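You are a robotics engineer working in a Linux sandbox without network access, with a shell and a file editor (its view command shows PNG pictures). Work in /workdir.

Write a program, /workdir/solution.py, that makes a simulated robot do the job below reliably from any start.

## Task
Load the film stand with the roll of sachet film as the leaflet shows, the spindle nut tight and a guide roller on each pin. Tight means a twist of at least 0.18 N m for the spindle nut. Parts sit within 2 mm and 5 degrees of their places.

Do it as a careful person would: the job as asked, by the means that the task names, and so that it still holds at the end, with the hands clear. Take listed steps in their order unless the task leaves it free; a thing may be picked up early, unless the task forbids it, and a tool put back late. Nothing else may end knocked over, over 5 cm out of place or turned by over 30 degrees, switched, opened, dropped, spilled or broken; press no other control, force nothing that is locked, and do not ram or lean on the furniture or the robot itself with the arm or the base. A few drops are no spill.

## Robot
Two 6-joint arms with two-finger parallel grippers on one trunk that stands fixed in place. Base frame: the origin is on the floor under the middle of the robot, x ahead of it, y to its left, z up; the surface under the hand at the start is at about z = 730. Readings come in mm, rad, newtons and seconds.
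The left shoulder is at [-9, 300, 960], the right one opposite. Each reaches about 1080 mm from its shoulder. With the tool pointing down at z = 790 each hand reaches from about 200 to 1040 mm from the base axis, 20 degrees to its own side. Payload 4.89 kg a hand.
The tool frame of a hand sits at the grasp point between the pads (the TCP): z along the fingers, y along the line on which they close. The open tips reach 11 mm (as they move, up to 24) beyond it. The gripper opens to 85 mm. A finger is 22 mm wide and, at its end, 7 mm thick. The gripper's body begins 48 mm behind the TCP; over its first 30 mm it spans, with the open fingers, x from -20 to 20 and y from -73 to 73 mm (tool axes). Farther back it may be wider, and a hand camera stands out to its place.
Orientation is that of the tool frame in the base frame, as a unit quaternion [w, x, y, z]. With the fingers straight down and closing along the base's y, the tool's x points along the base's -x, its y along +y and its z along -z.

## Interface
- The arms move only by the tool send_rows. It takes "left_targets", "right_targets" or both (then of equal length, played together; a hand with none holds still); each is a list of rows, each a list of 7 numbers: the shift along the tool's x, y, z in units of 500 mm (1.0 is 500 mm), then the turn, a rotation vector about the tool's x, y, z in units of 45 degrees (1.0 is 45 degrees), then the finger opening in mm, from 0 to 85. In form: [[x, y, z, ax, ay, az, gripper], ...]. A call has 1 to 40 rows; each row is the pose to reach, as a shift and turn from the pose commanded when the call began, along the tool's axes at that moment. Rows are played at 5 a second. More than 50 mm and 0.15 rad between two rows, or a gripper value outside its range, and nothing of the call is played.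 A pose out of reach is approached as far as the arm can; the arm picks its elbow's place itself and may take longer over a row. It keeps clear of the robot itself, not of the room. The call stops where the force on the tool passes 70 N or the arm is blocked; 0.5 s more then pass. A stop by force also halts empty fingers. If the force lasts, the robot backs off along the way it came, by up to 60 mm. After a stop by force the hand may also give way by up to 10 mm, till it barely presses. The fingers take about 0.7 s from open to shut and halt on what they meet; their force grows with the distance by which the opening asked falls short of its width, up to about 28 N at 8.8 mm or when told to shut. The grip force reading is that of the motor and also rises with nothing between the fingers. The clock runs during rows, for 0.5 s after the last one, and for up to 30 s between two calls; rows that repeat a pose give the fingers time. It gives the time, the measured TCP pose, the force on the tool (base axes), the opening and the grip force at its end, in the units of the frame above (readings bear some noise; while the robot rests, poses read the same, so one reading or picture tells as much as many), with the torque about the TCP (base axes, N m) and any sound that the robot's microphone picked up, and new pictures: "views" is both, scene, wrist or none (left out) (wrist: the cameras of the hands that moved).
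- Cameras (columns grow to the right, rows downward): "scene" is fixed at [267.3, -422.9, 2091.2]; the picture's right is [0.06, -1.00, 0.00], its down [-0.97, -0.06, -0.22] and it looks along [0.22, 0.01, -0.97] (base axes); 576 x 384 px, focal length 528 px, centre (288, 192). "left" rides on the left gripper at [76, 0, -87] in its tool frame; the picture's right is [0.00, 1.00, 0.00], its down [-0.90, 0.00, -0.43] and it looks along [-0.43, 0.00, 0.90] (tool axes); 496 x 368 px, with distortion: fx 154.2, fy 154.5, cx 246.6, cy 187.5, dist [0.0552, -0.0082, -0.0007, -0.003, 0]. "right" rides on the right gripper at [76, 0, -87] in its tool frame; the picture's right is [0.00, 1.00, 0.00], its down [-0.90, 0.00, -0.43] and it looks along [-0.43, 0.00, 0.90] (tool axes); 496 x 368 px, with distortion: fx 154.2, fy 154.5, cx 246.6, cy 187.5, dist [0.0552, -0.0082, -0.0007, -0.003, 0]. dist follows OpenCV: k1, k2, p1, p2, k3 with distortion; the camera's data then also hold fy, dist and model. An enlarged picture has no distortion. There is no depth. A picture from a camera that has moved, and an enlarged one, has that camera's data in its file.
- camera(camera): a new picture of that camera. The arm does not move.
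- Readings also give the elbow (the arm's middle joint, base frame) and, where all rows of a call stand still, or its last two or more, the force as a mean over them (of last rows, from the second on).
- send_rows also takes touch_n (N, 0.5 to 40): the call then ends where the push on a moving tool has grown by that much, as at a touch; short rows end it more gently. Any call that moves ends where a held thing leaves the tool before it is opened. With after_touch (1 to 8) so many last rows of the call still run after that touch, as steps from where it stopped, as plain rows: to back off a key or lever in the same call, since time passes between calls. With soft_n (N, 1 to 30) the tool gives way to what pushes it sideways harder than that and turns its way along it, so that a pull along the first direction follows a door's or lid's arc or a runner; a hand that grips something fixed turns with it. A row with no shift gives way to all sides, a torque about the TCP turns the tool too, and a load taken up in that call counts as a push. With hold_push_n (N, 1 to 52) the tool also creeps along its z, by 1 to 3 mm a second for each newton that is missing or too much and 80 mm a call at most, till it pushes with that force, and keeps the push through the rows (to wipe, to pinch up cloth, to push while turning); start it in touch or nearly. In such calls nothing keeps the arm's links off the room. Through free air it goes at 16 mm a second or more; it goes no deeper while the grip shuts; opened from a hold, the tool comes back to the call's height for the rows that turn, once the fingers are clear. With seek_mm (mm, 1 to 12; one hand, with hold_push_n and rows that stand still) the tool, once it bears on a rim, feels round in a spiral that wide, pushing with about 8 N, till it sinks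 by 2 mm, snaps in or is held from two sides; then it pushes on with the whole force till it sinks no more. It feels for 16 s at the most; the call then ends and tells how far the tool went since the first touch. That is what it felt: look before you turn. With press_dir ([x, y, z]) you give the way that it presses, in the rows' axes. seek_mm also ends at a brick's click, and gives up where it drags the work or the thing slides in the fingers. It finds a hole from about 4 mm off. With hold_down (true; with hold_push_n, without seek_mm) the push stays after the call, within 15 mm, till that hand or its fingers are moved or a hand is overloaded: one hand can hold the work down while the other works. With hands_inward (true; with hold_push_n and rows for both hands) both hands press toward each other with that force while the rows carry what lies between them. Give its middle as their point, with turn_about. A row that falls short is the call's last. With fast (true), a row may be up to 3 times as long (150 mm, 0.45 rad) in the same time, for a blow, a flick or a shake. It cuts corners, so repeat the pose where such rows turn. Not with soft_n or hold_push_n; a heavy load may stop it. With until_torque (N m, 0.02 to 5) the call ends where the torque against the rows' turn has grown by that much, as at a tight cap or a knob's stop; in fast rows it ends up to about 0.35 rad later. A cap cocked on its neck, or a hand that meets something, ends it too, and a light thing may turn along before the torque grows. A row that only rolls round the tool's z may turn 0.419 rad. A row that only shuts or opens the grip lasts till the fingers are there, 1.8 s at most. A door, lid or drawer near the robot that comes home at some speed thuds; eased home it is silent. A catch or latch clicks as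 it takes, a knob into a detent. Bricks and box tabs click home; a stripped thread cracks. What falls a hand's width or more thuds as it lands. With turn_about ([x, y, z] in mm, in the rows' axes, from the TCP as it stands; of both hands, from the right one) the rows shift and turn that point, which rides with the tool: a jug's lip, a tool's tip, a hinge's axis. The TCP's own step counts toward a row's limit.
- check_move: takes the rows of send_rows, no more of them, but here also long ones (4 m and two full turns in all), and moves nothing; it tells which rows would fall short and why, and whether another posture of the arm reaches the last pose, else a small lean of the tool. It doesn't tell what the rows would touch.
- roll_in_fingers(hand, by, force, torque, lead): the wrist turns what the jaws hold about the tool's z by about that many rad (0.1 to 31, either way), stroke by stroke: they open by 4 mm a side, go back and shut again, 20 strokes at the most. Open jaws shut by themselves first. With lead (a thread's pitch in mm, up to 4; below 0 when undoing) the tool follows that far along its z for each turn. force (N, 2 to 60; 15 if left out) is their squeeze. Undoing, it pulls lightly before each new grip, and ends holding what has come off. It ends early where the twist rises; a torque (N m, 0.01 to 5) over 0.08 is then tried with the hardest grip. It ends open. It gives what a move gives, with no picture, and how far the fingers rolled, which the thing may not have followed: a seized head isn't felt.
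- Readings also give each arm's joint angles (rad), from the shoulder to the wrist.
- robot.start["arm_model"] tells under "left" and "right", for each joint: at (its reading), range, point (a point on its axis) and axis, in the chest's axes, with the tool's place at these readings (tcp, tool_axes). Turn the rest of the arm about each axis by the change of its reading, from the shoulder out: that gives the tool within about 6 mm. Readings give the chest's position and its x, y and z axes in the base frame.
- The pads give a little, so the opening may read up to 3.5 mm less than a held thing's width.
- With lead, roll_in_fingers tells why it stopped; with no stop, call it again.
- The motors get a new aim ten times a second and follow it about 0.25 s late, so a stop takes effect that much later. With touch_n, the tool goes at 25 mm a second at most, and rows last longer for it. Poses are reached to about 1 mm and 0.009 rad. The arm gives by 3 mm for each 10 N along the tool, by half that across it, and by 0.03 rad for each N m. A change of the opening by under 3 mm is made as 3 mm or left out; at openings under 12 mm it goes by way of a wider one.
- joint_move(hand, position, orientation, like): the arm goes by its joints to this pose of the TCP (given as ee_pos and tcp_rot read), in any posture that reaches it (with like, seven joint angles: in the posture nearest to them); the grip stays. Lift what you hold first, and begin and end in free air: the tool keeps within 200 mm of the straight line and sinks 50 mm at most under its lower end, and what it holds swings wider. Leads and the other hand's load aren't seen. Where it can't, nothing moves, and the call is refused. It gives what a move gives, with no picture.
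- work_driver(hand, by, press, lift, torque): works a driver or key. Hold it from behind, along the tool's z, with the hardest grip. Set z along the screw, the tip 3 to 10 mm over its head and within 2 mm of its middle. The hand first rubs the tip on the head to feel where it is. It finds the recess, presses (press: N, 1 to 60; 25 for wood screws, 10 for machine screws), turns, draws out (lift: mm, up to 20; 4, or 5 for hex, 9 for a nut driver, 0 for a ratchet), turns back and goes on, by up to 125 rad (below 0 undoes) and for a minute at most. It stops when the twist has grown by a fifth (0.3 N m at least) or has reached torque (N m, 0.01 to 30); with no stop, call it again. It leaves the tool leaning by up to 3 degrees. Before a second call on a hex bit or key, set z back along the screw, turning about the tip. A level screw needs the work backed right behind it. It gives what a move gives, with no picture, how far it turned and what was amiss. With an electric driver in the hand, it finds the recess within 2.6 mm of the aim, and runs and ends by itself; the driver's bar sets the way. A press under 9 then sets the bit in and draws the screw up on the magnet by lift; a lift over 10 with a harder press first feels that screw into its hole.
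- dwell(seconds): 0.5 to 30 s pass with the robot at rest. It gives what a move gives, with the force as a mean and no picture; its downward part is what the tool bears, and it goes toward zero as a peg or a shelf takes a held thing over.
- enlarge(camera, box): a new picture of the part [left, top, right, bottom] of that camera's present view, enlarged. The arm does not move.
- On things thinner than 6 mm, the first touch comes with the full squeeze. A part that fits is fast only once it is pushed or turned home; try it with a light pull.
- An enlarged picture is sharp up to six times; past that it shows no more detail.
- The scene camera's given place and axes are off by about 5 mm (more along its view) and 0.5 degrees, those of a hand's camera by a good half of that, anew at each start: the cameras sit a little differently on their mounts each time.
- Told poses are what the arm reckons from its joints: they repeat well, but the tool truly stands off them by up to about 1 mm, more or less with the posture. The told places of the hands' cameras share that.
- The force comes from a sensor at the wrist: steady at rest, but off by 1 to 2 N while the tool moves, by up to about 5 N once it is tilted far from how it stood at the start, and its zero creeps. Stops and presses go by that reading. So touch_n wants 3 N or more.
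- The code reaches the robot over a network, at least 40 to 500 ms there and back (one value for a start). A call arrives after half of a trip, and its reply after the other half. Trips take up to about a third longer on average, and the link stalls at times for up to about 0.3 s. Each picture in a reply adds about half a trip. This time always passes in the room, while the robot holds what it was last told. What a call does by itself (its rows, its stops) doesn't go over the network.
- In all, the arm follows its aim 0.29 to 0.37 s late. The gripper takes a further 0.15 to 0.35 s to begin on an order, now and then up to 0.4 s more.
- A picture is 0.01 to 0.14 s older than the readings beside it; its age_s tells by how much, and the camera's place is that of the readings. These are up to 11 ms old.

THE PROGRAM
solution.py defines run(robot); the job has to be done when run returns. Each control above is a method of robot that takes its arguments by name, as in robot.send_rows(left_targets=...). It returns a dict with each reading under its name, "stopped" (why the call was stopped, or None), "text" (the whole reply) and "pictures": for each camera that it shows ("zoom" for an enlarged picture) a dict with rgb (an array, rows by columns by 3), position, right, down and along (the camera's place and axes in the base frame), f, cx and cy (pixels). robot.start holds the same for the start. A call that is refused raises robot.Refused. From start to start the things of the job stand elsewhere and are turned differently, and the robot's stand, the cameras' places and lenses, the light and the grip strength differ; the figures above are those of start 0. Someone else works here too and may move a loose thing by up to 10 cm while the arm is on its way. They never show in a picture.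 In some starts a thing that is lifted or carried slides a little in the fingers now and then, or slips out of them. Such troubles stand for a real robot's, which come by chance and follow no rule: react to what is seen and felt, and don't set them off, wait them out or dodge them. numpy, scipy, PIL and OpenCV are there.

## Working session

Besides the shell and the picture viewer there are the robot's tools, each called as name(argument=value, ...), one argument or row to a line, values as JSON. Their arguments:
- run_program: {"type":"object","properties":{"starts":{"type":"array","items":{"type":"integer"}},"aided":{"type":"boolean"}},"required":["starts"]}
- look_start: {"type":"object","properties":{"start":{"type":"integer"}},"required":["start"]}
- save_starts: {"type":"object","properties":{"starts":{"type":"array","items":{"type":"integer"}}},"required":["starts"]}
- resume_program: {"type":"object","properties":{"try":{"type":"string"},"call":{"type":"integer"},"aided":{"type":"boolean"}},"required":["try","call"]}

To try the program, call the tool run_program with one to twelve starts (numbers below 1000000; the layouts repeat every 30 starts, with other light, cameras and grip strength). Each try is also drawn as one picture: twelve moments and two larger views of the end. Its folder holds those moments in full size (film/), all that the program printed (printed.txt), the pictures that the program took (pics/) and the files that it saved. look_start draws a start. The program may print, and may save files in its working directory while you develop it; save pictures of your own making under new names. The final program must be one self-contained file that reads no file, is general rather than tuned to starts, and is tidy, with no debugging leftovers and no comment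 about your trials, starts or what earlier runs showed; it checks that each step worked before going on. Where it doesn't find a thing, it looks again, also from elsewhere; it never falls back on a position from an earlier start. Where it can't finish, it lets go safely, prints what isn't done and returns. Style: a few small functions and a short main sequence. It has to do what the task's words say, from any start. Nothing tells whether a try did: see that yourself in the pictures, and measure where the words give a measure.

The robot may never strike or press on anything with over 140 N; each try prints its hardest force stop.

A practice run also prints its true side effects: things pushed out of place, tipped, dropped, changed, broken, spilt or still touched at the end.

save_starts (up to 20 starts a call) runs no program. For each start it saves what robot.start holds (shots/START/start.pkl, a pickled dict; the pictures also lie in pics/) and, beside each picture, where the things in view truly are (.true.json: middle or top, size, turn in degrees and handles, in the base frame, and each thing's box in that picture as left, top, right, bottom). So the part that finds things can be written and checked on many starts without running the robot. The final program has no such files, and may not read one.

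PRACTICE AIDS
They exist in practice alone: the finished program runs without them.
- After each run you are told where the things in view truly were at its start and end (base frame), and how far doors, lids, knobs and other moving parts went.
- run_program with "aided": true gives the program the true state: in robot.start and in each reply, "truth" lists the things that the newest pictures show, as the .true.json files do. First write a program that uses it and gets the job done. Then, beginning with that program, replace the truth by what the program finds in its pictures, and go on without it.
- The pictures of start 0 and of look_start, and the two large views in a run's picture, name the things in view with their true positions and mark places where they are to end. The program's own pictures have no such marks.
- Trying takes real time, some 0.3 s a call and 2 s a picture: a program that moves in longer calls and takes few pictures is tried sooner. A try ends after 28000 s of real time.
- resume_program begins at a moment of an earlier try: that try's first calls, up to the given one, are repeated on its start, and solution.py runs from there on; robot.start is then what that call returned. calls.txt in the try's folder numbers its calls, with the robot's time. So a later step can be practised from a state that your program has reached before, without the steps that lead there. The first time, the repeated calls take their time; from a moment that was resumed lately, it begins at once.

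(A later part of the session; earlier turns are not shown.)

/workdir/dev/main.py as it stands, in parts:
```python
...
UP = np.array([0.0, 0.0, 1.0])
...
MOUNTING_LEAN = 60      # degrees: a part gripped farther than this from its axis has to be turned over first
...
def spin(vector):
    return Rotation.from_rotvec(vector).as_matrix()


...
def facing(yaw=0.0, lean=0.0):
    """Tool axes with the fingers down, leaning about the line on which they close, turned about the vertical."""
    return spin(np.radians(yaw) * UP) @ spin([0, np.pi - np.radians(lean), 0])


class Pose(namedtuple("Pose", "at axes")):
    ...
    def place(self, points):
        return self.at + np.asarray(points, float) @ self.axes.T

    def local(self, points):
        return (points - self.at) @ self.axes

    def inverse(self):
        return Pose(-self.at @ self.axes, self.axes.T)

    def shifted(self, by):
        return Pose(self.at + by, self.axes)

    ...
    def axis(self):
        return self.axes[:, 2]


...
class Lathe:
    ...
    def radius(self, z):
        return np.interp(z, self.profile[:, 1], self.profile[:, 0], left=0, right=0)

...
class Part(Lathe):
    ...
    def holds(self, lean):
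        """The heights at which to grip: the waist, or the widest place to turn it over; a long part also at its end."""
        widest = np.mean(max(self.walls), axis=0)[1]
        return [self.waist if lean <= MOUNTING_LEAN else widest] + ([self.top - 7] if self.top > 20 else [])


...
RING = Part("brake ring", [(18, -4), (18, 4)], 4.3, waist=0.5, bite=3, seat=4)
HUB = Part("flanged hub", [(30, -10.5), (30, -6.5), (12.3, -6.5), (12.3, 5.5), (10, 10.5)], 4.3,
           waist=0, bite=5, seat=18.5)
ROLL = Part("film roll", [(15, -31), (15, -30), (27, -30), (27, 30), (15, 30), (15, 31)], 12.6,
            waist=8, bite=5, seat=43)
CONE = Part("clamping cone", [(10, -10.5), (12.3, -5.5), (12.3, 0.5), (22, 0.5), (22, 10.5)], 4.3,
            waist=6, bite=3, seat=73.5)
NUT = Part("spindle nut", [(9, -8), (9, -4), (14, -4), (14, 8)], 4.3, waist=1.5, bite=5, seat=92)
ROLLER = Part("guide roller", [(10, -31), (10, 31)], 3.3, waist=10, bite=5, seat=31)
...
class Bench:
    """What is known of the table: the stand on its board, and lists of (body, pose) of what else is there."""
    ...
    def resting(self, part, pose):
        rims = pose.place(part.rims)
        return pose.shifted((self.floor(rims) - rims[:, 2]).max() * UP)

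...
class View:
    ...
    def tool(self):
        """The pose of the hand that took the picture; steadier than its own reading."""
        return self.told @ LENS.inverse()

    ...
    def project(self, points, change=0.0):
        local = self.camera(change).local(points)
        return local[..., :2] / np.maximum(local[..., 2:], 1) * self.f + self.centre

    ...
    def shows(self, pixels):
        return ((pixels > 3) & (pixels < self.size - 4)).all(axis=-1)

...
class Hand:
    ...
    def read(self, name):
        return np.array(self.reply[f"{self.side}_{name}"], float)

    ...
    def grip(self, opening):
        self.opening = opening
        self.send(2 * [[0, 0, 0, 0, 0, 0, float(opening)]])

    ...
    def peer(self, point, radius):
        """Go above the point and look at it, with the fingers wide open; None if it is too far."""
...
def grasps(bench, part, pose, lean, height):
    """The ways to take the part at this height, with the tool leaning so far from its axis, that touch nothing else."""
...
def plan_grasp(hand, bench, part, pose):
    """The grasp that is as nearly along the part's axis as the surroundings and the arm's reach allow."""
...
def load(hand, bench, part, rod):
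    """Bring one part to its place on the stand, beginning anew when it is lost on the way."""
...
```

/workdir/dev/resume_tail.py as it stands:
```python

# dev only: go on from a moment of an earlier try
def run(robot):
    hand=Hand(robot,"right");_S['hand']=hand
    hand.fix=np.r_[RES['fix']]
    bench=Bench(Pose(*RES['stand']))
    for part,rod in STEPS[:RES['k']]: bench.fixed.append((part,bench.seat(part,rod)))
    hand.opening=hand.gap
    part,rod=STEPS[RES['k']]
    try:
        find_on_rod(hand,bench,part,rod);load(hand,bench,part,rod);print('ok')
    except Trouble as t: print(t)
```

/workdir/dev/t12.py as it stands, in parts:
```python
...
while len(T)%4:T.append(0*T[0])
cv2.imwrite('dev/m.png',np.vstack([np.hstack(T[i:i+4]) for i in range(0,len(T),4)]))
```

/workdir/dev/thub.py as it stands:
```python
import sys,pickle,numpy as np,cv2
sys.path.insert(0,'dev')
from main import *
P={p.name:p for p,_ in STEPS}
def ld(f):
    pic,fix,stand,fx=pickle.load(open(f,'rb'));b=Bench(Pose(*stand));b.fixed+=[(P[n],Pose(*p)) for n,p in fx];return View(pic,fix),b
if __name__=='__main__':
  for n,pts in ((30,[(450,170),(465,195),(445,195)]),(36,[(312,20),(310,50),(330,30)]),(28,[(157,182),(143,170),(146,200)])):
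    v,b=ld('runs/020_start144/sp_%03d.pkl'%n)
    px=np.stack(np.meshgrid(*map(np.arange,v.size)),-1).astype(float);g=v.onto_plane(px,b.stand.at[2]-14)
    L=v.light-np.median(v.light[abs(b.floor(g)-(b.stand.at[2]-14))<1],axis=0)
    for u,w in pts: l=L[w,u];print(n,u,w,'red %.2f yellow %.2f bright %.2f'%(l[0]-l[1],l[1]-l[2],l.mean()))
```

run_program(
  starts=[3592,3622,3652,3638,3648,3663,3699,3715,3748,3764],
)

```text
start 3592: the program ran to its end; ended at 513 s after 322 calls; force stops 0; side effects: none; picture: runs/051_start3592/film.png
truly, at the start (base frame, mm): cork brake ring middle [553.0, -413.0, 744.0], turned 2.0 degrees; flanged hub middle [745.0, -253.0, 750.0], turned 122.0 degrees; film roll middle [537.0, -591.0, 771.0], turned -168.0 degrees; clamping cone middle [752.0, -555.0, 750.0], turned 16.0 degrees; guide roller middle [693.0, -16.0, 771.0], turned -21.0 degrees; guide roller middle [557.0, -223.0, 771.0], turned -83.0 degrees; spindle nut middle [456.0, -464.0, 742.0], turned -65.0 degrees; film stand base middle [635.0, -360.0, 798.0], turned -90.0 degrees; film stand work board middle [625.0, -360.0, 741.0], turned -90.0 degrees
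truly, at the end (base frame, mm): cork brake ring middle [635.0, -325.0, 758.0], turned 4.0 degrees; flanged hub middle [635.0, -325.0, 772.0], turned 121.0 degrees; film roll middle [635.0, -325.0, 797.0], turned 170.0 degrees; clamping cone middle [635.0, -325.0, 827.0], turned 14.0 degrees; guide roller middle [609.0, -400.0, 785.0], turned 9.0 degrees; guide roller middle [657.0, -432.0, 785.0], turned -83.0 degrees; spindle nut middle [635.0, -325.0, 846.0], turned -81.0 degrees; film stand base middle [635.0, -360.0, 798.0], turned -90.0 degrees; film stand work board middle [625.0, -360.0, 741.0], turned -90.0 degrees; kitchen scale tare button middle [564.0, 445.0, 779.0], slid to -0.0 (shut 0.0, open 2.0); kitchen scale middle [650.0, 500.0, 769.0], turned -90.0 degrees
truly, parts that move: kitchen scale tare button slides from 0 (shut) to 2 (open) mm: -0 at the start, -0 to -0 on the way, -0 at the end
The film stand is loaded.

start 3622: the program ran to its end; ended at 534 s after 333 calls; force stops 0; side effects: none; picture: runs/051_start3622/film.png
truly, at the start (base frame, mm): cork brake ring middle [553.0, -413.0, 744.0], turned 2.0 degrees; flanged hub middle [745.0, -253.0, 750.0], turned 122.0 degrees; film roll middle [537.0, -591.0, 771.0], turned -168.0 degrees; clamping cone middle [752.0, -555.0, 750.0], turned 16.0 degrees; guide roller middle [693.0, -16.0, 771.0], turned -21.0 degrees; guide roller middle [557.0, -223.0, 771.0], turned -83.0 degrees; spindle nut middle [456.0, -464.0, 742.0], turned -65.0 degrees; film stand base middle [635.0, -360.0, 798.0], turned -90.0 degrees; film stand work board middle [625.0, -360.0, 741.0], turned -90.0 degrees
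truly, at the end (base frame, mm): cork brake ring middle [635.0, -325.0, 758.0], turned 2.0 degrees; flanged hub middle [635.0, -325.0, 772.0], turned 125.0 degrees; film roll middle [636.0, -325.0, 797.0], turned -168.0 degrees; clamping cone middle [635.0, -325.0, 827.0], turned 15.0 degrees; guide roller middle [609.0, -400.0, 785.0], turned 9.0 degrees; guide roller middle [657.0, -432.0, 785.0], turned -83.0 degrees; spindle nut middle [635.0, -325.0, 846.0], turned -80.0 degrees; film stand base middle [635.0, -360.0, 798.0], turned -90.0 degrees; film stand work board middle [625.0, -360.0, 741.0], turned -90.0 degrees; kitchen scale tare button middle [564.0, 445.0, 779.0], slid to -0.0 (shut 0.0, open 2.0); kitchen scale middle [650.0, 500.0, 769.0], turned -90.0 degrees
truly, parts that move: kitchen scale tare button slides from 0 (shut) to 2 (open) mm: -0 at the start, -0 to -0 on the way, -0 at the end
The film stand is loaded.

start 3652: the program ran to its end; ended at 385 s after 337 calls; force stops 0; side effects: none; picture: runs/051_start3652/film.png
truly, at the start (base frame, mm): cork brake ring middle [553.0, -413.0, 744.0], turned 2.0 degrees; flanged hub middle [745.0, -253.0, 750.0], turned 122.0 degrees; film roll middle [537.0, -591.0, 771.0], turned -168.0 degrees; clamping cone middle [752.0, -555.0, 750.0], turned 16.0 degrees; guide roller middle [693.0, -16.0, 771.0], turned -21.0 degrees; guide roller middle [557.0, -223.0, 771.0], turned -83.0 degrees; spindle nut middle [456.0, -464.0, 742.0], turned -65.0 degrees; film stand base middle [635.0, -360.0, 798.0], turned -90.0 degrees; film stand work board middle [625.0, -360.0, 741.0], turned -90.0 degrees
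truly, at the end (base frame, mm): cork brake ring middle [635.0, -325.0, 758.0], turned 4.0 degrees; flanged hub middle [635.0, -325.0, 772.0], turned 125.0 degrees; film roll middle [636.0, -325.0, 797.0], turned -169.0 degrees; clamping cone middle [635.0, -325.0, 827.0], turned 16.0 degrees; guide roller middle [693.0, -16.0, 771.0], turned -21.0 degrees; guide roller middle [557.0, -223.0, 771.0], turned -83.0 degrees; spindle nut middle [376.0, -1025.0, 744.0], turned -89.0 degrees; kitchen scale tare button middle [564.0, 445.0, 779.0], slid to -0.0 (shut 0.0, open 2.0); kitchen scale middle [650.0, 500.0, 769.0], turned -90.0 degrees; jar lid middle [890.0, 430.0, 869.0], turned -90.0 degrees; bean jar middle [890.0, 430.0, 816.0], turned -90.0 degrees
truly, parts that move: kitchen scale tare button slides from 0 (shut) to 2 (open) mm: -0 at the start, -0 to -0 on the way, -0 at the end
Not done: spindle nut, guide roller, guide roller (the spindle nut was not found).

start 3638: the program ran to its end; ended at 700 s after 335 calls; force stops 0; side effects: none; picture: runs/051_start3638/film.png
truly, at the start (base frame, mm): cork brake ring middle [457.0, -396.0, 741.0], turned -154.0 degrees; flanged hub middle [600.0, -150.0, 750.0], turned 150.0 degrees; film roll middle [535.0, -362.0, 771.0], turned -66.0 degrees; clamping cone middle [583.0, -759.0, 750.0], turned 60.0 degrees; guide roller middle [742.0, -161.0, 771.0], turned 6.0 degrees; guide roller middle [569.0, -17.0, 771.0], turned 41.0 degrees; spindle nut middle [493.0, -606.0, 748.0], turned 41.0 degrees; film stand base middle [635.0, -410.0, 798.0], turned -90.0 degrees; film stand work board middle [625.0, -410.0, 741.0], turned -90.0 degrees; film stand leaflet middle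 [901.0, -452.0, 863.0], turned -89.0 degrees
truly, at the end (base frame, mm): cork brake ring middle [635.0, -375.0, 758.0], turned -155.0 degrees; flanged hub middle [635.0, -375.0, 772.0], turned 143.0 degrees; film roll middle [636.0, -375.0, 797.0], turned -67.0 degrees; clamping cone middle [635.0, -375.0, 827.0], turned 59.0 degrees; guide roller middle [608.0, -450.0, 785.0], turned 36.0 degrees; guide roller middle [656.0, -483.0, 785.0], turned 31.0 degrees; spindle nut middle [635.0, -375.0, 846.0], turned 19.0 degrees; film stand base middle [635.0, -410.0, 798.0], turned -90.0 degrees; film stand work board middle [625.0, -410.0, 741.0], turned -90.0 degrees; kitchen scale tare button middle [564.0, 395.0, 779.0], slid to -0.0 (shut 0.0, open 2.0); kitchen scale middle [650.0, 450.0, 769.0], turned -90.0 degrees
truly, parts that move: kitchen scale tare button slides from 0 (shut) to 2 (open) mm: -0 at the start, -0 to -0 on the way, -0 at the end
The film stand is loaded.

start 3648: the program ran to its end; ended at 562 s after 347 calls; force stops 0; side effects: none; picture: runs/051_start3648/film.png
truly, at the start (base frame, mm): cork brake ring middle [460.0, -460.0, 742.0], turned 75.0 degrees; flanged hub middle [722.0, -112.0, 750.0], turned 162.0 degrees; film roll middle [544.0, -735.0, 771.0], turned 33.0 degrees; clamping cone middle [543.0, -390.0, 750.0], turned -72.0 degrees; guide roller middle [761.0, -181.0, 771.0], turned 14.0 degrees; guide roller middle [490.0, -7.0, 771.0], turned 144.0 degrees; spindle nut middle [599.0, -550.0, 748.0], turned -50.0 degrees; film stand base middle [635.0, -410.0, 798.0], turned -90.0 degrees; film stand work board middle [625.0, -410.0, 741.0], turned -90.0 degrees
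truly, at the end (base frame, mm): cork brake ring middle [635.0, -375.0, 758.0], turned 80.0 degrees; flanged hub middle [635.0, -375.0, 772.0], turned 165.0 degrees; film roll middle [636.0, -375.0, 797.0], turned 32.0 degrees; clamping cone middle [635.0, -375.0, 827.0], turned -73.0 degrees; guide roller middle [609.0, -450.0, 785.0], turned 44.0 degrees; guide roller middle [657.0, -482.0, 785.0], turned 144.0 degrees; spindle nut middle [635.0, -375.0, 846.0], turned -55.0 degrees; film stand base middle [635.0, -410.0, 798.0], turned -90.0 degrees; film stand work board middle [625.0, -410.0, 741.0], turned -90.0 degrees; kitchen scale tare button middle [564.0, 395.0, 779.0], slid to -0.0 (shut 0.0, open 2.0); kitchen scale middle [650.0, 450.0, 769.0], turned -90.0 degrees
truly, parts that move: kitchen scale tare button slides from 0 (shut) to 2 (open) mm: -0 at the start, -0 to -0 on the way, -0 at the end
The film stand is loaded.

start 3663: the program ran to its end; ended at 709 s after 389 calls; force stops 0; side effects: none; picture: runs/051_start3663/film.png
truly, at the start (base frame, mm): cork brake ring middle [604.0, -546.0, 744.0], turned 56.0 degrees; flanged hub middle [658.0, -33.0, 750.0], turned -147.0 degrees; film roll middle [485.0, -629.0, 771.0], turned -137.0 degrees; clamping cone middle [543.0, -455.0, 750.0], turned -76.0 degrees; guide roller middle [761.0, -325.0, 771.0], turned 128.0 degrees; guide roller middle [417.0, -244.0, 740.0], turned 91.0 degrees; spindle nut middle [480.0, -443.0, 748.0], turned -71.0 degrees; film stand base middle [635.0, -410.0, 798.0], turned -90.0 degrees; film stand work board middle [625.0, -410.0, 741.0], turned -90.0 degrees; film stand leaflet middle [903.0, -441.0, 863.0], turned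 -89.0 degrees
truly, at the end (base frame, mm): cork brake ring middle [635.0, -375.0, 758.0], turned 11.0 degrees; flanged hub middle [636.0, -375.0, 772.0], turned -147.0 degrees; film roll middle [636.0, -375.0, 797.0], turned -134.0 degrees; clamping cone middle [636.0, -375.0, 827.0], turned -77.0 degrees; guide roller middle [657.0, -482.0, 785.0], turned 128.0 degrees; guide roller middle [609.0, -450.0, 785.0], turned 33.0 degrees; spindle nut middle [635.0, -375.0, 846.0], turned -89.0 degrees; film stand base middle [635.0, -410.0, 798.0], turned -90.0 degrees; film stand work board middle [625.0, -410.0, 741.0], turned -90.0 degrees; kitchen scale tare button middle [564.0, 395.0, 779.0], slid to -0.0 (shut 0.0, open 2.0); kitchen scale middle [650.0, 450.0, 769.0], turned -90.0 degrees
truly, parts that move: kitchen scale tare button slides from 0 (shut) to 2 (open) mm: -0 at the start, -0 to -0 on the way, -0 at the end
The film stand is loaded.

start 3699: the program ran to its end; ended at 666 s after 362 calls; force stops 0; side effects: none; picture: runs/051_start3699/film.png
truly, at the start (base frame, mm): cork brake ring middle [543.0, -257.0, 744.0], turned 111.0 degrees; flanged hub middle [753.0, -362.0, 750.0], turned 1.0 degrees; film roll middle [532.0, -499.0, 771.0], turned -101.0 degrees; clamping cone middle [641.0, -647.0, 750.0], turned 100.0 degrees; guide roller middle [657.0, -36.0, 771.0], turned 39.0 degrees; guide roller middle [432.0, -223.0, 740.0], turned -91.0 degrees; spindle nut middle [523.0, -658.0, 748.0], turned 178.0 degrees; film stand base middle [635.0, -410.0, 798.0], turned -90.0 degrees; film stand work board middle [625.0, -410.0, 741.0], turned -90.0 degrees
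truly, at the end (base frame, mm): cork brake ring middle [635.0, -375.0, 758.0], turned 109.0 degrees; flanged hub middle [635.0, -375.0, 772.0], turned 9.0 degrees; film roll middle [636.0, -375.0, 797.0], turned -105.0 degrees; clamping cone middle [635.0, -375.0, 827.0], turned 100.0 degrees; guide roller middle [657.0, -482.0, 785.0], turned 39.0 degrees; guide roller middle [609.0, -450.0, 785.0], turned -100.0 degrees; spindle nut middle [635.0, -375.0, 846.0], turned 163.0 degrees; film stand base middle [635.0, -410.0, 798.0], turned -90.0 degrees; film stand work board middle [625.0, -410.0, 741.0], turned -90.0 degrees; kitchen scale tare button middle [564.0, 395.0, 779.0], slid to -0.0 (shut 0.0, open 2.0); kitchen scale middle [650.0, 450.0, 769.0], turned -90.0 degrees
truly, parts that move: kitchen scale tare button slides from 0 (shut) to 2 (open) mm: -0 at the start, -0 to -0 on the way, -0 at the end
The film stand is loaded.

start 3715: the program ran to its end; ended at 634 s after 367 calls; force stops 0; side effects: none; picture: runs/051_start3715/film.png
truly, at the start (base frame, mm): cork brake ring middle [594.0, -670.0, 744.0], turned 99.0 degrees; flanged hub middle [783.0, -350.0, 750.0], turned -163.0 degrees; film roll middle [500.0, -653.0, 768.0], turned -167.0 degrees; clamping cone middle [653.0, -850.0, 750.0], turned -55.0 degrees; guide roller middle [766.0, -214.0, 771.0], turned 23.0 degrees; guide roller middle [607.0, -213.0, 771.0], turned -172.0 degrees; spindle nut middle [811.0, -608.0, 748.0], turned 81.0 degrees
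truly, at the end (base frame, mm): cork brake ring middle [685.0, -475.0, 758.0], turned 105.0 degrees; flanged hub middle [685.0, -475.0, 772.0], turned -166.0 degrees; film roll middle [685.0, -475.0, 797.0], turned -167.0 degrees; clamping cone middle [685.0, -475.0, 827.0], turned -55.0 degrees; guide roller middle [659.0, -550.0, 785.0], turned 53.0 degrees; guide roller middle [707.0, -581.0, 785.0], turned -172.0 degrees; spindle nut middle [685.0, -475.0, 846.0], turned 66.0 degrees; film stand base middle [685.0, -510.0, 798.0], turned -90.0 degrees; film stand work board middle [675.0, -510.0, 741.0], turned -90.0 degrees; kitchen scale tare button middle [614.0, 295.0, 779.0], slid to -0.0 (shut 0.0, open 2.0); kitchen scale middle [700.0, 350.0, 769.0], turned -90.0 degrees
truly, parts that move: kitchen scale tare button slides from 0 (shut) to 2 (open) mm: -0 at the start, -0 to -0 on the way, -0 at the end
The film stand is loaded.

start 3748: the program ran to its end; ended at 546 s after 317 calls; force stops 0; side effects: none; picture: runs/051_start3748/film.png
truly, at the start (base frame, mm): cork brake ring middle [558.0, -121.0, 744.0], turned 57.0 degrees; flanged hub middle [781.0, -135.0, 750.0], turned -102.0 degrees; film roll middle [555.0, -386.0, 771.0], turned -148.0 degrees; clamping cone middle [566.0, -503.0, 750.0], turned -11.0 degrees; guide roller middle [809.0, -355.0, 771.0], turned -109.0 degrees; guide roller middle [474.0, -292.0, 740.0], turned 90.0 degrees; spindle nut middle [635.0, -769.0, 748.0], turned -54.0 degrees; film stand base middle [685.0, -410.0, 798.0], turned -90.0 degrees; film stand work board middle [675.0, -410.0, 741.0], turned -90.0 degrees
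truly, at the end (base frame, mm): cork brake ring middle [685.0, -375.0, 758.0], turned 56.0 degrees; flanged hub middle [685.0, -376.0, 772.0], turned -101.0 degrees; film roll middle [686.0, -376.0, 797.0], turned -148.0 degrees; clamping cone middle [685.0, -375.0, 827.0], turned -11.0 degrees; guide roller middle [659.0, -450.0, 785.0], turned -80.0 degrees; guide roller middle [707.0, -482.0, 785.0], turned -170.0 degrees; spindle nut middle [685.0, -375.0, 846.0], turned -70.0 degrees; film stand base middle [685.0, -410.0, 798.0], turned -90.0 degrees; film stand work board middle [675.0, -410.0, 741.0], turned -90.0 degrees; kitchen scale tare button middle [614.0, 395.0, 779.0], slid to -0.0 (shut 0.0, open 2.0)
truly, parts that move: kitchen scale tare button slides from 0 (shut) to 2 (open) mm: -0 at the start, -0 to -0 on the way, -0 at the end
The film stand is loaded.

start 3764: the program ran to its end; ended at 715 s after 438 calls; force stops 0; side effects: none; picture: runs/051_start3764/film.png
truly, at the start (base frame, mm): cork brake ring middle [583.0, -70.0, 744.0], turned 5.0 degrees; flanged hub middle [632.0, 15.0, 750.0], turned -101.0 degrees; film roll middle [590.0, -668.0, 771.0], turned 1.0 degrees; clamping cone middle [452.0, -327.0, 740.0], turned 127.0 degrees; guide roller middle [746.0, -236.0, 771.0], turned -118.0 degrees; guide roller middle [471.0, -43.0, 771.0], turned -17.0 degrees; spindle nut middle [710.0, -539.0, 748.0], turned -104.0 degrees; film stand base middle [635.0, -360.0, 798.0], turned -90.0 degrees; film stand work board middle [625.0, -360.0, 741.0], turned -90.0 degrees
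truly, at the end (base frame, mm): cork brake ring middle [635.0, -325.0, 758.0], turned 47.0 degrees; flanged hub middle [635.0, -325.0, 772.0], turned -102.0 degrees; film roll middle [636.0, -325.0, 797.0], turned 0.0 degrees; clamping cone middle [635.0, -325.0, 827.0], turned 127.0 degrees; guide roller middle [609.0, -400.0, 785.0], turned -90.0 degrees; guide roller middle [657.0, -432.0, 785.0], turned -19.0 degrees; spindle nut middle [635.0, -325.0, 846.0], turned -121.0 degrees; film stand base middle [635.0, -360.0, 798.0], turned -90.0 degrees; film stand work board middle [625.0, -360.0, 741.0], turned -90.0 degrees; kitchen scale middle [650.0, 500.0, 769.0], turned -90.0 degrees
The film stand is loaded.
```

```bash
cd /workdir && python3 dev/sum.py 051; awk '/grasp clamping/{f=1} f' runs/051_start3652/log.txt | cut -c1-250
```

```text
3592 | ring z0.3, hub z0.4, T(a move was stopped: stopped in row 16 (right hand): the held@136), cone z0.3, nut z8.8, tight, tight, roller z1.4, roller z1.5, 513s
3622 | ring z0.6, thud, hub z0.7, roll z0.7, cone z0.7, nut z9., tight, roller z2., roller z1.8, 534s
3638 | ring z0.5, hub z0.7, roll z0.5, cone z0.2, nut z8.3, tight, roller z1.3, roller z1.3, 700s
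3648 | ring z0.5, hub z0.1, roll z1., cone z-0.2, T(the spindle nut is no longer where it was seen@207), nut z8.3, tight, roller z2.2, roller z2., 562s
3652 | ring z0.7, hub z0.6, roll z0.9, cone z0.2, thud, T(a move was stopped: stopped in row 9 (right hand): the held @258), T(the spindle nut was not found@385), 385s
3663 | ring z0.7, T(the flanged hub is no longer where it was seen@112), hub z0.6, T(a move was stopped: stopped in row 6 (right hand): the held @214), roll z1., cone z0.4, nut z8.5, tight, roller z1.8, roller z1.7, 709s
3699 | ring z0.3, hub z0.3, T(a move was stopped: stopped in row 4 (right hand): the held @155), roll slid4 z0.7, cone z-0.3, nut z8.3, tight, roller z1.7, roller z1.4, 666s
3715 | ring z0.1, hub z0.3, T(the film roll is no longer where it was seen@139), roll z0.8, cone z0.2, nut z8., tight, roller z1.1, roller z0.9, 634s
3748 | ring z0.5, hub z0.5, roll z0.8, cone z0., nut z8.6, tight, roller z1.8, roller slid3 z1.7, 546s
3764 | thud, T(a move was stopped: stopped in row 14 (right hand): the held@64), ring z0.4, hub z0.5, roll z0.7, cone z-0.1, nut z8.6, tight, thud, T(a move was stopped: stopped in row 7 (right hand): the held @566), roller slid3 z1.7, thud, T(a move was stopped: stopped in row 7 (right hand): the held @661), roller z1.5, 715s
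[  182] grasp clamping cone [ 753.4 -555.4  750.3] tilt 0.0 tool z [-0.0, -0.0, -1.0] y [-0.0, 1.0, -0.0] lean 0 held [-0.   0.  25.6] open 60.0 room 47.6 head 13.5
[  188]    fit#26 clamping cone [ 753.  -555.4  751.1] tilt 0.5 agr 0.89 d [-0.4  0.   0.8]
[  188]    fit#27 clamping cone None 
[  196] picked gap 43.7 force 44.2
[  196]    mount plan (0, np.float64(39.999999999999886))
[  204]    fit#28 clamping cone [ 635.8 -325.   892.2] tilt 0.4 agr 0.81 d [-0.6 -0.1  1.2]
[  204]    held [ 0.6 -0.1 24.4] axis [-0.0, 0.005, -1.0] change [ 0.6 -0.1 -1.2]
[  206]    fit#29 clamping cone [ 636.1 -325.2  870.7] tilt 0.3 agr 0.74 d [-0. -0.  0.]
[  206]    held [ 0.6 -0.1 24.4] axis [-0.001, 0.007, -1.0] change [ 0. -0. -0.]
[  206]    mount plan (0, np.float64(37.999999999999886))
[  220]    fit#30 clamping cone [ 636.7 -325.1  827.5] tilt 0.4 agr 0.77 d [ 0.5 -0.   0.2]
[  220] on rod clamping cone [ 0.5 -0.   0.2] tilt 0.4
[  226]    survey#31 roller 0.99 [696 -15 771] t0; nut 0.88 [ 561 -220  754] t90
[  231]    survey#32 roller 1.03 [696 -15 771] t0; roller 0.99 [ 560 -223  771] t0
[  236]    survey#33 nut 0.99 [ 456 -464  744] t0; roller 0.96 [ 560 -222  771] t0
[  236]    fit#34 spindle nut [ 452.4 -464.   751. ] tilt 3.4 agr 0.43 d [-3.5  0.3  7.2]
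[  236]    fit#35 spindle nut [ 456.8 -464.1  744.2] tilt 42.9 agr 0.86 d [0.9 0.3 0.4]
[  236]    fit#36 spindle nut [ 454.1 -464.   747.3] tilt 137.2 agr 0.46 d [-2.7  0.   3.1]
[  236] grasp spindle nut [ 456.8 -464.1  744.2] tilt 42.9 tool z [0.31, -0.01, -0.95] y [0.0, 1.0, -0.01] lean 25 held [-0.6 -0.  20.7] open 44.0 room 143.7 head 3.1
[  247]    fit#37 spindle nut [ 455.6 -464.3  743.7] tilt 42.5 agr 0.76 d [-1.2 -0.3 -0.5]
[  247]    fit#38 spindle nut [ 452.8 -464.2  746.6] tilt 138.1 agr 0.58 d [-2.7  0.1  2.9]
[  255] picked gap 27.6 force 44.5
[  255]    mount plan (0, np.float64(14.999999999999886))
[  258]       ! [ 448.1 -465.2  936.5] F [-0.4  0.  -0.3] ['heard: thud', 'stopped in row 9 (right hand): the held thing left the tool; the commanded pose is now the measured one']
[  258] TROUBLE in mount : a move was stopped: stopped in row 9 (right hand): the held thing left the tool; the commanded pose is now the measured one
[  263]    fit#39 spindle nut None 
[  263] on rod spindle nut None
[  268]    survey#40 roller 0.94 [ 559 -222  771] t0
[  273]    survey#41 roller 1.02 [ 558 -224  771] t0; roller 1.02 [696 -15 771] t0
[  280]    survey#42 
[  286]    survey#43 
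[  291]    survey#44 
[  294]    survey#45 
[  298]    survey#46 roller 1.03 [695 -16 771] t0
[  302]    survey#47 roller 1.01 [695 -15 771] t0
[  306]    survey#48 
[  309]    survey#49 
[  314]    survey#50 
[  322]    survey#51 
[  328]    survey#52 roller 0.94 [ 559 -222  771] t0; nut 0.90 [695 -18 754] t90
[  332]    survey#53 roller 0.99 [695 -16 771] t0
[  335]    survey#54 roller 1.01 [696 -16 771] t0; nut 0.80 [ 560 -218  754] t90
[  338]    survey#55 roller 1.00 [ 559 -223  771] t0; roller 0.95 [695 -15 771] t0
[  343]    survey#56 
[  346]    survey#57 
[  351]    survey#58 roller 0.98 [ 561 -222  771] t0
[  354]    survey#59 roller 0.96 [ 559 -223  771] t0
[  360]    survey#60 roller 1.03 [694 -16 771] t0
[  365]    survey#61 roller 0.98 [695 -15 771] t0
[  370]    survey#62 
[  374]    survey#63 
[  377]    survey#64 
[  385]    survey#65 roller 1.00 [696 -17 771] t0
[  385] TROUBLE in find_part : the spindle nut was not found
[  385] TROUBLE in load : the spindle nut was not found
[  385] END cpu 22
```

View /workdir/runs/051_start3652/film.png

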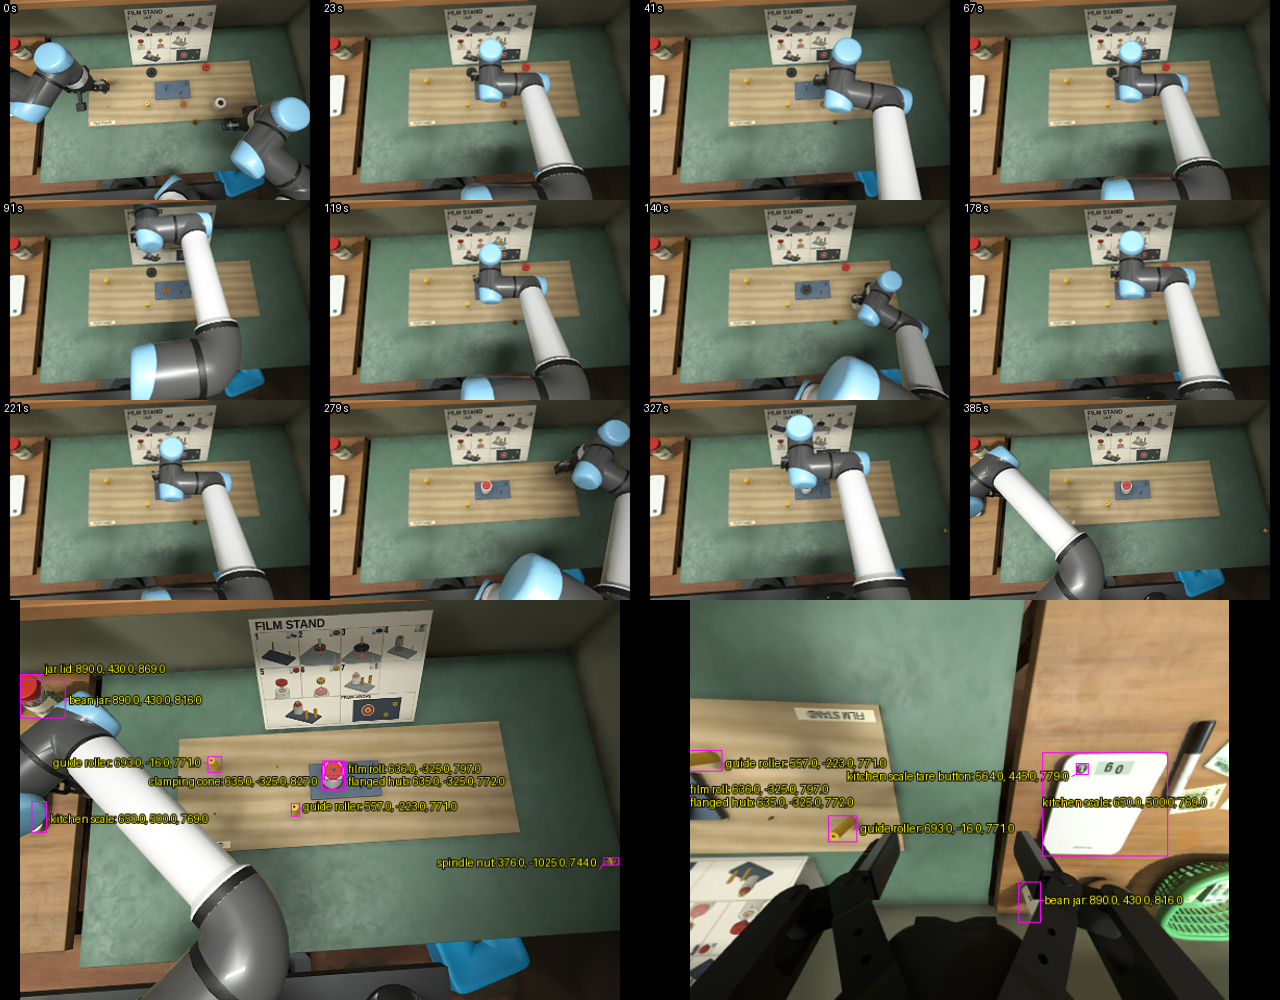

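```bash
cd /workdir && cat > dev/t15.py <<'EOF'
import sys,pickle,numpy as np,cv2,glob
sys.path.insert(0,'dev')
from main import *
from thub import ld,P
out=[];seen=set()
for f in ['runs/051_start3652/sp_050.pkl']+sorted(glob.glob('runs/0[345]*/sp_*.pkl')):
    run=f.split('/')[1]
    if run in seen: continue
    v,b=ld(f)
    xs,ys=np.meshgrid(np.arange(-30,-330,-1.),np.arange(-640,-760,-1.),indexing='ij')
    px=v.project(b.stand.place(np.stack([xs,ys,0*xs-24],-1)))
    if v.shows(px).mean()>.7:
        seen.add(run)
        im=cv2.remap(v.rgb,px.astype(np.float32),None,cv2.INTER_LINEAR)
        im=cv2.resize((255*(im/255.)**.55).astype(np.uint8),None,fx=2,fy=2)
        im[::6,160]=(255,0,0)
        cv2.putText(im,run[9:]+' %.0f'%b.stand.at[1],(2,12),0,.45,(255,0,0))
        out.append(im)
print(len(out))
cv2.imwrite('dev/m.png',np.hstack(out[:7])[...,::-1])
EOF
python3 dev/t15.py
```

```text
4
```

View /workdir/dev/m.png

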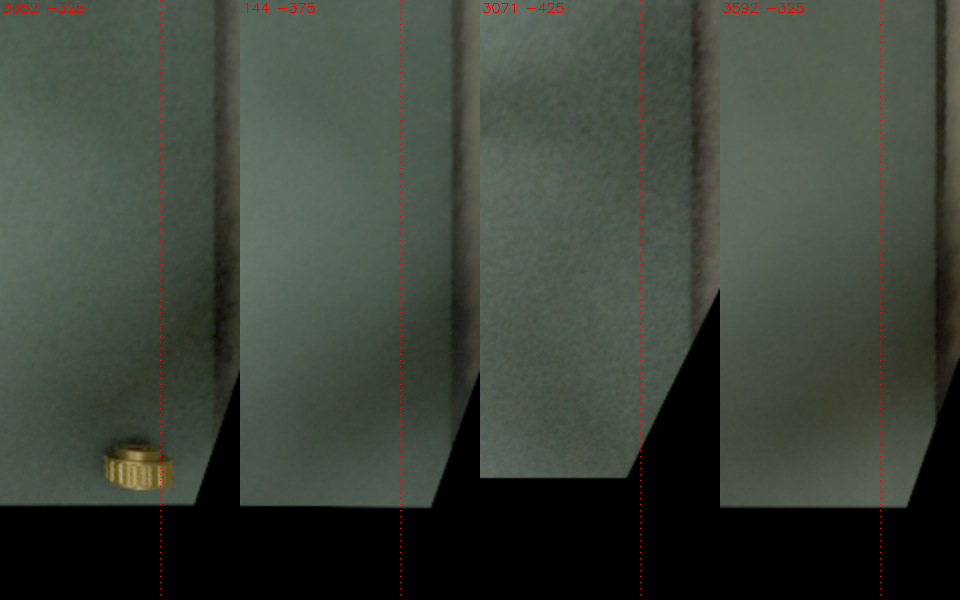

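```bash
cd /workdir && cp dev/main.py dev/main_v4.py && cat > /tmp/e.py <<'EOF'
import sys;sys.path.insert(0,'dev');from ed import Ed; rep=Ed()
rep('''    def holds(self, lean):
        """The heights at which to grip: the waist, or the widest place to turn it over; a long part also at its end."""
        widest = np.mean(max(self.walls), axis=0)[1]
        return [self.waist if lean <= MOUNTING_LEAN else widest] + ([self.top - 7] if self.top > 20 else [])
''','''    def holds(self):
        """The ways to hold it, the best first: by the waist, by the widest place to turn it over, by the two faces."""
        widest = np.mean(max(self.walls), axis=0)[1]
        for lean in (0, 12, 25, 45, 90, 72, 108, 125, 135, 160, 180):
            for height in [self.waist if lean <= MOUNTING_LEAN else widest] + [self.top - 7] * (self.top > 20):
                yield Hold(lean, 0, height, 2 * self.radius(height))
        yield Hold(90, 90, 0, self.top - self.bottom)
'''.replace("[self.top - 7] * (self.top > 20)","ends").replace('''        for lean in (0, 12''','''        ends = [self.top - 7] if self.top > 20 else []
        for lean in (0, 12'''))
rep('''class Part(Lathe):
''','''Hold = namedtuple("Hold", "lean twist height width")    # the tool leans from a part's axis and twists about its own


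class Part(Lathe):
''')
rep('''        """Whether the point lies over the table, in front of the leaflet and a hand's width from the wall."""
        x, y, _ = self.stand.local(point)
        return -430 < x < 165 and abs(y) < 620
''','''        """Whether the point lies over the table, in front of the leaflet."""
        x, y, _ = self.stand.local(point)
        return -430 < x < 165 and self.WALL < y < 620

    def lookout(self, point):
        """The place on the board's level nearest to the point over which the hand keeps clear of the side wall."""
        x, y, _ = self.stand.local(point)
        return self.stand.place([x, max(y, self.WALL + 140), -14])
''')
rep('''what else is there."""

    def __init__(self, stand):''','''what else is there."""
    WALL = -744

    def __init__(self, stand):''')
rep('(720 + y).min()','(y - self.WALL).min()')
rep('''hand.peer(np.r_[place[:2], bench.stand.at[2] - 14], 200)''','''hand.peer(bench.lookout(place), 200)''')
rep('''SEARCH_ROWS = ((-40, (-35, 265, -335)), (-270, (-335, -35, 265)), (80, (415, 115, -185, -485)), (-130, (-520, 480)))''',
'''SEARCH_ROWS = ((-40, (-35, 265, -335)), (-270, (-335, -35, 265)), (80, (415, 115, -185, -550)),
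               (-290, (-580,)), (-110, (-580, 480)))''')
rep('''def grasps(bench, part, pose, lean, height):
    """The ways to take the part at this height, with the tool leaning so far from its axis, that touch nothing else."""
    width = 2 * part.radius(height)
''','''def grasps(bench, part, pose, lean, twist, height, width):
    """The ways to take the part with this hold that touch nothing else."""
''')
rep('''        axes = upright @ facing(roll, lean)
''','''        axes = upright @ facing(roll, lean) @ spin(np.radians(twist) * UP)
''')
rep('''    leans = (0, 12, 25, 45, 90, 72, 108, 125, 135, 160, 180)
    for lean, height in ((lean, height) for lean in leans for height in part.holds(lean)):
        options = [grasp for way, side in product(poses, {lean, -lean})
                   for grasp in grasps(bench, part, way, side, height)]
''','''    for lean, *rest in part.holds():
        options = [grasp for way, side in product(poses, {lean, -lean})
                   for grasp in grasps(bench, part, way, side, *rest)]
''')
rep('hand.grip(grasp.width - 12)','hand.grip(max(grasp.width - 12, 0))')
EOF
python3 /tmp/e.py; awk 'length>120' dev/main.py
cat > dev/mkres.py <<'EOF'
import sys,glob,pickle,re
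d=glob.glob('runs/%s_start%s'%(sys.argv[1],sys.argv[2]))[0]
pic,fix,stand,fx=pickle.load(open(sorted(glob.glob(d+'/sp_*.pkl'))[-1],'rb'))
t=float(sys.argv[3]) if len(sys.argv)>3 else [float(l[1:6]) for l in open(d+'/log.txt') if 'TESTDROP' in l][-1]
call=[int(l.split()[0]) for l in open(d+'/calls.txt') if float(l.split()[1])<=t+.5][-1]
open('solution.py','w').write(open('dev/main.py').read()+open('dev/wrap.py').read()+'\nRES=dict(fix=%r,stand=(np.array(%r),np.array(%r)),k=%d)\n'%(fix.tolist(),stand[0].tolist(),stand[1].tolist(),len(fx))+open('dev/resume_tail.py').read())
print(d,call)
EOF
python3 dev/mkres.py 051 3652 300
cat > dev/t16.py <<'EOF'
import sys,time;sys.path.insert(0,'dev')
from main import *
b=Bench(Pose(np.array([635,-325,754.]),np.eye(3)))
class H:
    def reaches(s,*a): return True
for part in (RING,NUT,ROLLER,ROLL,HUB,CONE):
  for gap in (0,10,30):
    for yaw in (0,25,180):
      r=part.profile[:,0].max()
      axes=spin(np.radians(yaw)*UP)@spin([0,np.pi/2,0])
      p=b.resting(part,Pose(b.stand.place([-259,-746+r+gap,0]),axes))
      p=p.shifted([0,max(0,-746+gap-b.stand.local(p.place(part.rims))[:,1].min()),0])
      t=time.time()
      try:
        g=plan_grasp(H(),b,part,p);held=g.tool.inverse()@g.part_pose
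        print(part.name,gap,yaw,'w',g.width,'z',g.tool.axis.round(2),'x',g.tool.axes[:,0].round(2),'held axis',held.axis.round(1),'%.1fs'%(time.time()-t))
      except Trouble as e: print(part.name,gap,yaw,e,'%.1fs'%(time.time()-t))
EOF
python3 dev/t16.py
```

```text
runs/051_start3652 254
brake ring 0 0 w 8.0 z [-0.   -0.71 -0.71] x [ 0.   -0.71  0.71] held axis [ 0. -1. -0.] 1.3s
brake ring 0 25 w 8.0 z [ 0.32 -0.69 -0.64] x [-0.27  0.58 -0.77] held axis [ 0. -1. -0.] 1.2s
brake ring 0 180 w 8.0 z [-0.   -0.71 -0.71] x [-0.    0.71 -0.71] held axis [-0.  1.  0.] 1.3s
brake ring 10 0 w 8.0 z [ 0.   -0.5  -0.87] x [-0.    0.87 -0.5 ] held axis [ 0. -1. -0.] 1.2s
brake ring 10 25 w 8.0 z [ 0.32 -0.69 -0.64] x [-0.27  0.58 -0.77] held axis [ 0. -1. -0.] 1.1s
brake ring 10 180 w 8.0 z [-0.   -0.5  -0.87] x [-0.    0.87 -0.5 ] held axis [ 0. -1. -0.] 1.3s
brake ring 30 0 w 36.0 z [ 0.   -0.5  -0.87] x [-1. -0. -0.] held axis [ 1.  0. -0.] 0.3s
brake ring 30 25 w 36.0 z [-0.59 -0.41 -0.7 ] x [-0.69 -0.19  0.7 ] held axis [-0.7  0.  -0.7] 0.1s
brake ring 30 180 w 36.0 z [-0.   -0.5  -0.87] x [-1.  0.  0.] held axis [ 1.  0. -0.] 0.3s
spindle nut 0 0 w 16.0 z [-0.   -0.71 -0.71] x [ 0.   -0.71  0.71] held axis [ 0. -1. -0.] 0.6s
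spindle nut 0 25 the spindle nut can't be gripped where it lies 0.5s
spindle nut 0 180 w 16.0 z [-0.   -0.71 -0.71] x [-0.    0.71 -0.71] held axis [ 0. -1. -0.] 0.6s
spindle nut 10 0 w 16.0 z [ 0.   -0.5  -0.87] x [-0.    0.87 -0.5 ] held axis [-0.  1.  0.] 0.6s
spindle nut 10 25 w 16.0 z [ 0.27 -0.58 -0.77] x [-0.32  0.69 -0.64] held axis [-0.  1.  0.] 0.5s
spindle nut 10 180 w 16.0 z [-0.   -0.5  -0.87] x [-0.    0.87 -0.5 ] held axis [ 0. -1. -0.] 0.5s
spindle nut 30 0 w 28.0 z [ 0.   -0.5  -0.87] x [-1. -0. -0.] held axis [-1.  0.  0.] 0.1s
spindle nut 30 25 w 28.0 z [-0.59 -0.41 -0.7 ] x [-0.69 -0.19  0.7 ] held axis [-0.7  0.  -0.7] 0.1s
spindle nut 30 180 w 28.0 z [-0.   -0.5  -0.87] x [-1.  0.  0.] held axis [ 1.  0. -0.] 0.1s
guide roller 0 0 the guide roller can't be gripped where it lies 1.4s
guide roller 0 25 the guide roller can't be gripped where it lies 1.3s
guide roller 0 180 the guide roller can't be gripped where it lies 1.5s
guide roller 10 0 w 62.0 z [ 0.   -0.5  -0.87] x [-0.    0.87 -0.5 ] held axis [ 0. -1. -0.] 1.4s
guide roller 10 25 w 62.0 z [ 0.27 -0.58 -0.77] x [-0.32  0.69 -0.64] held axis [-0.  1.  0.] 1.3s
guide roller 10 180 w 62.0 z [-0.   -0.5  -0.87] x [-0.    0.87 -0.5 ] held axis [ 0. -1. -0.] 1.5s
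guide roller 30 0 w 62.0 z [ 0.   -0.26 -0.97] x [-0.    0.97 -0.26] held axis [-0.  1.  0.] 1.4s
guide roller 30 25 w 20.0 z [-0.59 -0.41 -0.7 ] x [-0.69 -0.19  0.7 ] held axis [-0.7  0.  -0.7] 0.1s
guide roller 30 180 w 62.0 z [-0.   -0.26 -0.97] x [-0.    0.97 -0.26] held axis [ 0. -1. -0.] 1.4s
film roll 0 0 w 62.0 z [ 0.   -0.5  -0.87] x [-0.    0.87 -0.5 ] held axis [ 0. -1. -0.] 2.7s
film roll 0 25 w 54.0 z [-0.51 -0.57 -0.64] x [-0.77 -0.03  0.64] held axis [-0.7 -0.  -0.7] 0.2s
film roll 0 180 w 62.0 z [-0.   -0.5  -0.87] x [-0.    0.87 -0.5 ] held axis [ 0. -1. -0.] 2.8s
film roll 10 0 w 62.0 z [ 0.   -0.5  -0.87] x [-0.    0.87 -0.5 ] held axis [ 0. -1. -0.] 2.9s
film roll 10 25 w 54.0 z [-0.51 -0.57 -0.64] x [-0.77 -0.03  0.64] held axis [-0.7 -0.  -0.7] 0.2s
film roll 10 180 w 62.0 z [-0.   -0.5  -0.87] x [-0.    0.87 -0.5 ] held axis [ 0. -1. -0.] 2.9s
film roll 30 0 w 54.0 z [ 0.71 -0.35 -0.61] x [-0.71 -0.35 -0.61] held axis [ 0.7  0.  -0.7] 0.2s
film roll 30 25 w 54.0 z [-0.59 -0.41 -0.7 ] x [-0.69 -0.19  0.7 ] held axis [-0.7  0.  -0.7] 0.2s
film roll 30 180 w 54.0 z [ 0.71 -0.35 -0.61] x [-0.71 -0.35 -0.61] held axis [ 0.7  0.  -0.7] 0.2s
flanged hub 0 0 w 21.0 z [ 0.   -0.5  -0.87] x [-0.    0.87 -0.5 ] held axis [-0.  1.  0.] 0.8s
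flanged hub 0 25 w 21.0 z [ 0.35 -0.74 -0.57] x [-0.24  0.52 -0.82] held axis [-0.  1.  0.] 0.7s
flanged hub 0 180 w 21.0 z [-0.   -0.5  -0.87] x [-0.    0.87 -0.5 ] held axis [ 0. -1. -0.] 0.8s
flanged hub 10 0 w 21.0 z [ 0.   -0.26 -0.97] x [-0.    0.97 -0.26] held axis [-0.  1.  0.] 0.8s
flanged hub 10 25 w 60.0 z [ 0.27 -0.58 -0.77] x [-0.91 -0.42 -0.  ] held axis [-1. -0.  0.] 0.2s
flanged hub 10 180 w 21.0 z [-0.   -0.26 -0.97] x [-0.    0.97 -0.26] held axis [ 0. -1. -0.] 0.8s
flanged hub 30 0 w 60.0 z [ 0.   -0.5  -0.87] x [-1. -0. -0.] held axis [-1.  0.  0.] 0.1s
flanged hub 30 25 w 60.0 z [ 0.27 -0.58 -0.77] x [-0.91 -0.42 -0.  ] held axis [-1. -0.  0.] 0.2s
flanged hub 30 180 w 60.0 z [-0.   -0.5  -0.87] x [-1.  0.  0.] held axis [ 1.  0. -0.] 0.1s
clamping cone 0 0 w 21.0 z [-0.   -0.71 -0.71] x [ 0.   -0.71  0.71] held axis [ 0. -1. -0.] 0.9s
clamping cone 0 25 w 21.0 z [ 0.35 -0.74 -0.57] x [-0.24  0.52 -0.82] held axis [-0.  1.  0.] 0.8s
clamping cone 0 180 w 21.0 z [-0.   -0.71 -0.71] x [-0.    0.71 -0.71] held axis [ 0. -1. -0.] 0.8s
clamping cone 10 0 w 21.0 z [ 0.   -0.5  -0.87] x [-0.    0.87 -0.5 ] held axis [-0.  1.  0.] 0.9s
clamping cone 10 25 w 44.0 z [-0.51 -0.57 -0.64] x [-0.77 -0.03  0.64] held axis [-0.7 -0.  -0.7] 0.1s
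clamping cone 10 180 w 21.0 z [-0.   -0.5  -0.87] x [-0.    0.87 -0.5 ] held axis [ 0. -1. -0.] 0.8s
clamping cone 30 0 w 44.0 z [-0.71 -0.35 -0.61] x [-0.71  0.35  0.61] held axis [-0.7  0.  -0.7] 0.1s
clamping cone 30 25 w 44.0 z [-0.59 -0.41 -0.7 ] x [-0.69 -0.19  0.7 ] held axis [-0.7  0.  -0.7] 0.1s
clamping cone 30 180 w 44.0 z [ 0.71 -0.35 -0.61] x [-0.71 -0.35 -0.61] held axis [ 0.7  0.  -0.7] 0.1s
```

resume_program(
  try="051_start3652",
  call=254,
)

```text
start 3652: the program crashed; ended at 300 s after 2 calls; force stops 0; side effects: none; picture: runs/052_start3652/film.png
truly, at the start (base frame, mm): cork brake ring middle [553.0, -413.0, 744.0], turned 2.0 degrees; flanged hub middle [745.0, -253.0, 750.0], turned 122.0 degrees; film roll middle [537.0, -591.0, 771.0], turned -168.0 degrees; clamping cone middle [752.0, -555.0, 750.0], turned 16.0 degrees; guide roller middle [693.0, -16.0, 771.0], turned -21.0 degrees; guide roller middle [557.0, -223.0, 771.0], turned -83.0 degrees; spindle nut middle [456.0, -464.0, 742.0], turned -65.0 degrees; film stand base middle [635.0, -360.0, 798.0], turned -90.0 degrees; film stand work board middle [625.0, -360.0, 741.0], turned -90.0 degrees
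truly, at the end (base frame, mm): cork brake ring middle [635.0, -325.0, 758.0], turned 4.0 degrees; flanged hub middle [635.0, -325.0, 772.0], turned 125.0 degrees; film roll middle [636.0, -325.0, 797.0], turned -169.0 degrees; clamping cone middle [635.0, -325.0, 827.0], turned 16.0 degrees; guide roller middle [693.0, -16.0, 771.0], turned -21.0 degrees; guide roller middle [557.0, -223.0, 771.0], turned -83.0 degrees; spindle nut middle [376.0, -1025.0, 744.0], turned -89.0 degrees; kitchen scale tare button middle [564.0, 445.0, 779.0], slid to -0.0 (shut 0.0, open 2.0); jar lid middle [890.0, 430.0, 869.0], turned -90.0 degrees; bean jar middle [890.0, 430.0, 816.0], turned -90.0 degrees; kitchen scale middle [650.0, 500.0, 769.0], turned -90.0 degrees
truly, parts that move: kitchen scale tare button slides from 0 (shut) to 2 (open) mm: -0 at the start, -0 to -0 on the way, -0 at the end
Traceback (most recent call last):
  File "solution.py", line 1021, in run
    find_on_rod(hand,bench,part,rod);load(hand,bench,part,rod);print('ok')
    ~~~~~~~~~~~^^^^^^^^^^^^^^^^^^^^^
  File "solution.py", line 937, in g
    try: r=f(*a,**k)
           ~^^^^^^^^
  File "solution.py", line 700, in find_on_rod
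    hand.travel(Pose(np.r_[bench.tip(rod)[:2], bench.tip(0)[2] + 55], facing()))
    ~~~~~~~~~~~^^^^^^^^^^^^^^^^^^^^^^^^^^^^^^^^^^^^^^^^^^^^^^^^^^^^^^^^^^^^^^^^^
  File "solution.py", line 562, in travel
    if self.can_play(self.rows(cruising(goal), step)):
       ~~~~~~~~~~~~~^^^^^^^^^^^^^^^^^^^^^^^^^^^^^^^^^
  File "solution.py", line 527, in can_play
    return "fall short" not in self.robot.check_move(**{f"{self.side}_targets": rows})["text"]
                               ~~~~~~~~~~~~~~~~~~~~~^^^^^^^^^^^^^^^^^^^^^^^^^^^^^^^^^^
Refused: 85.1 is not a number from 0 to 85
```

```bash
cd /workdir && sed -i 's/hand.opening=hand.gap/hand.opening=min(hand.gap,85)/' dev/resume_tail.py && python3 dev/mkres.py 051 3652 300
```

```text
runs/051_start3652 254
```

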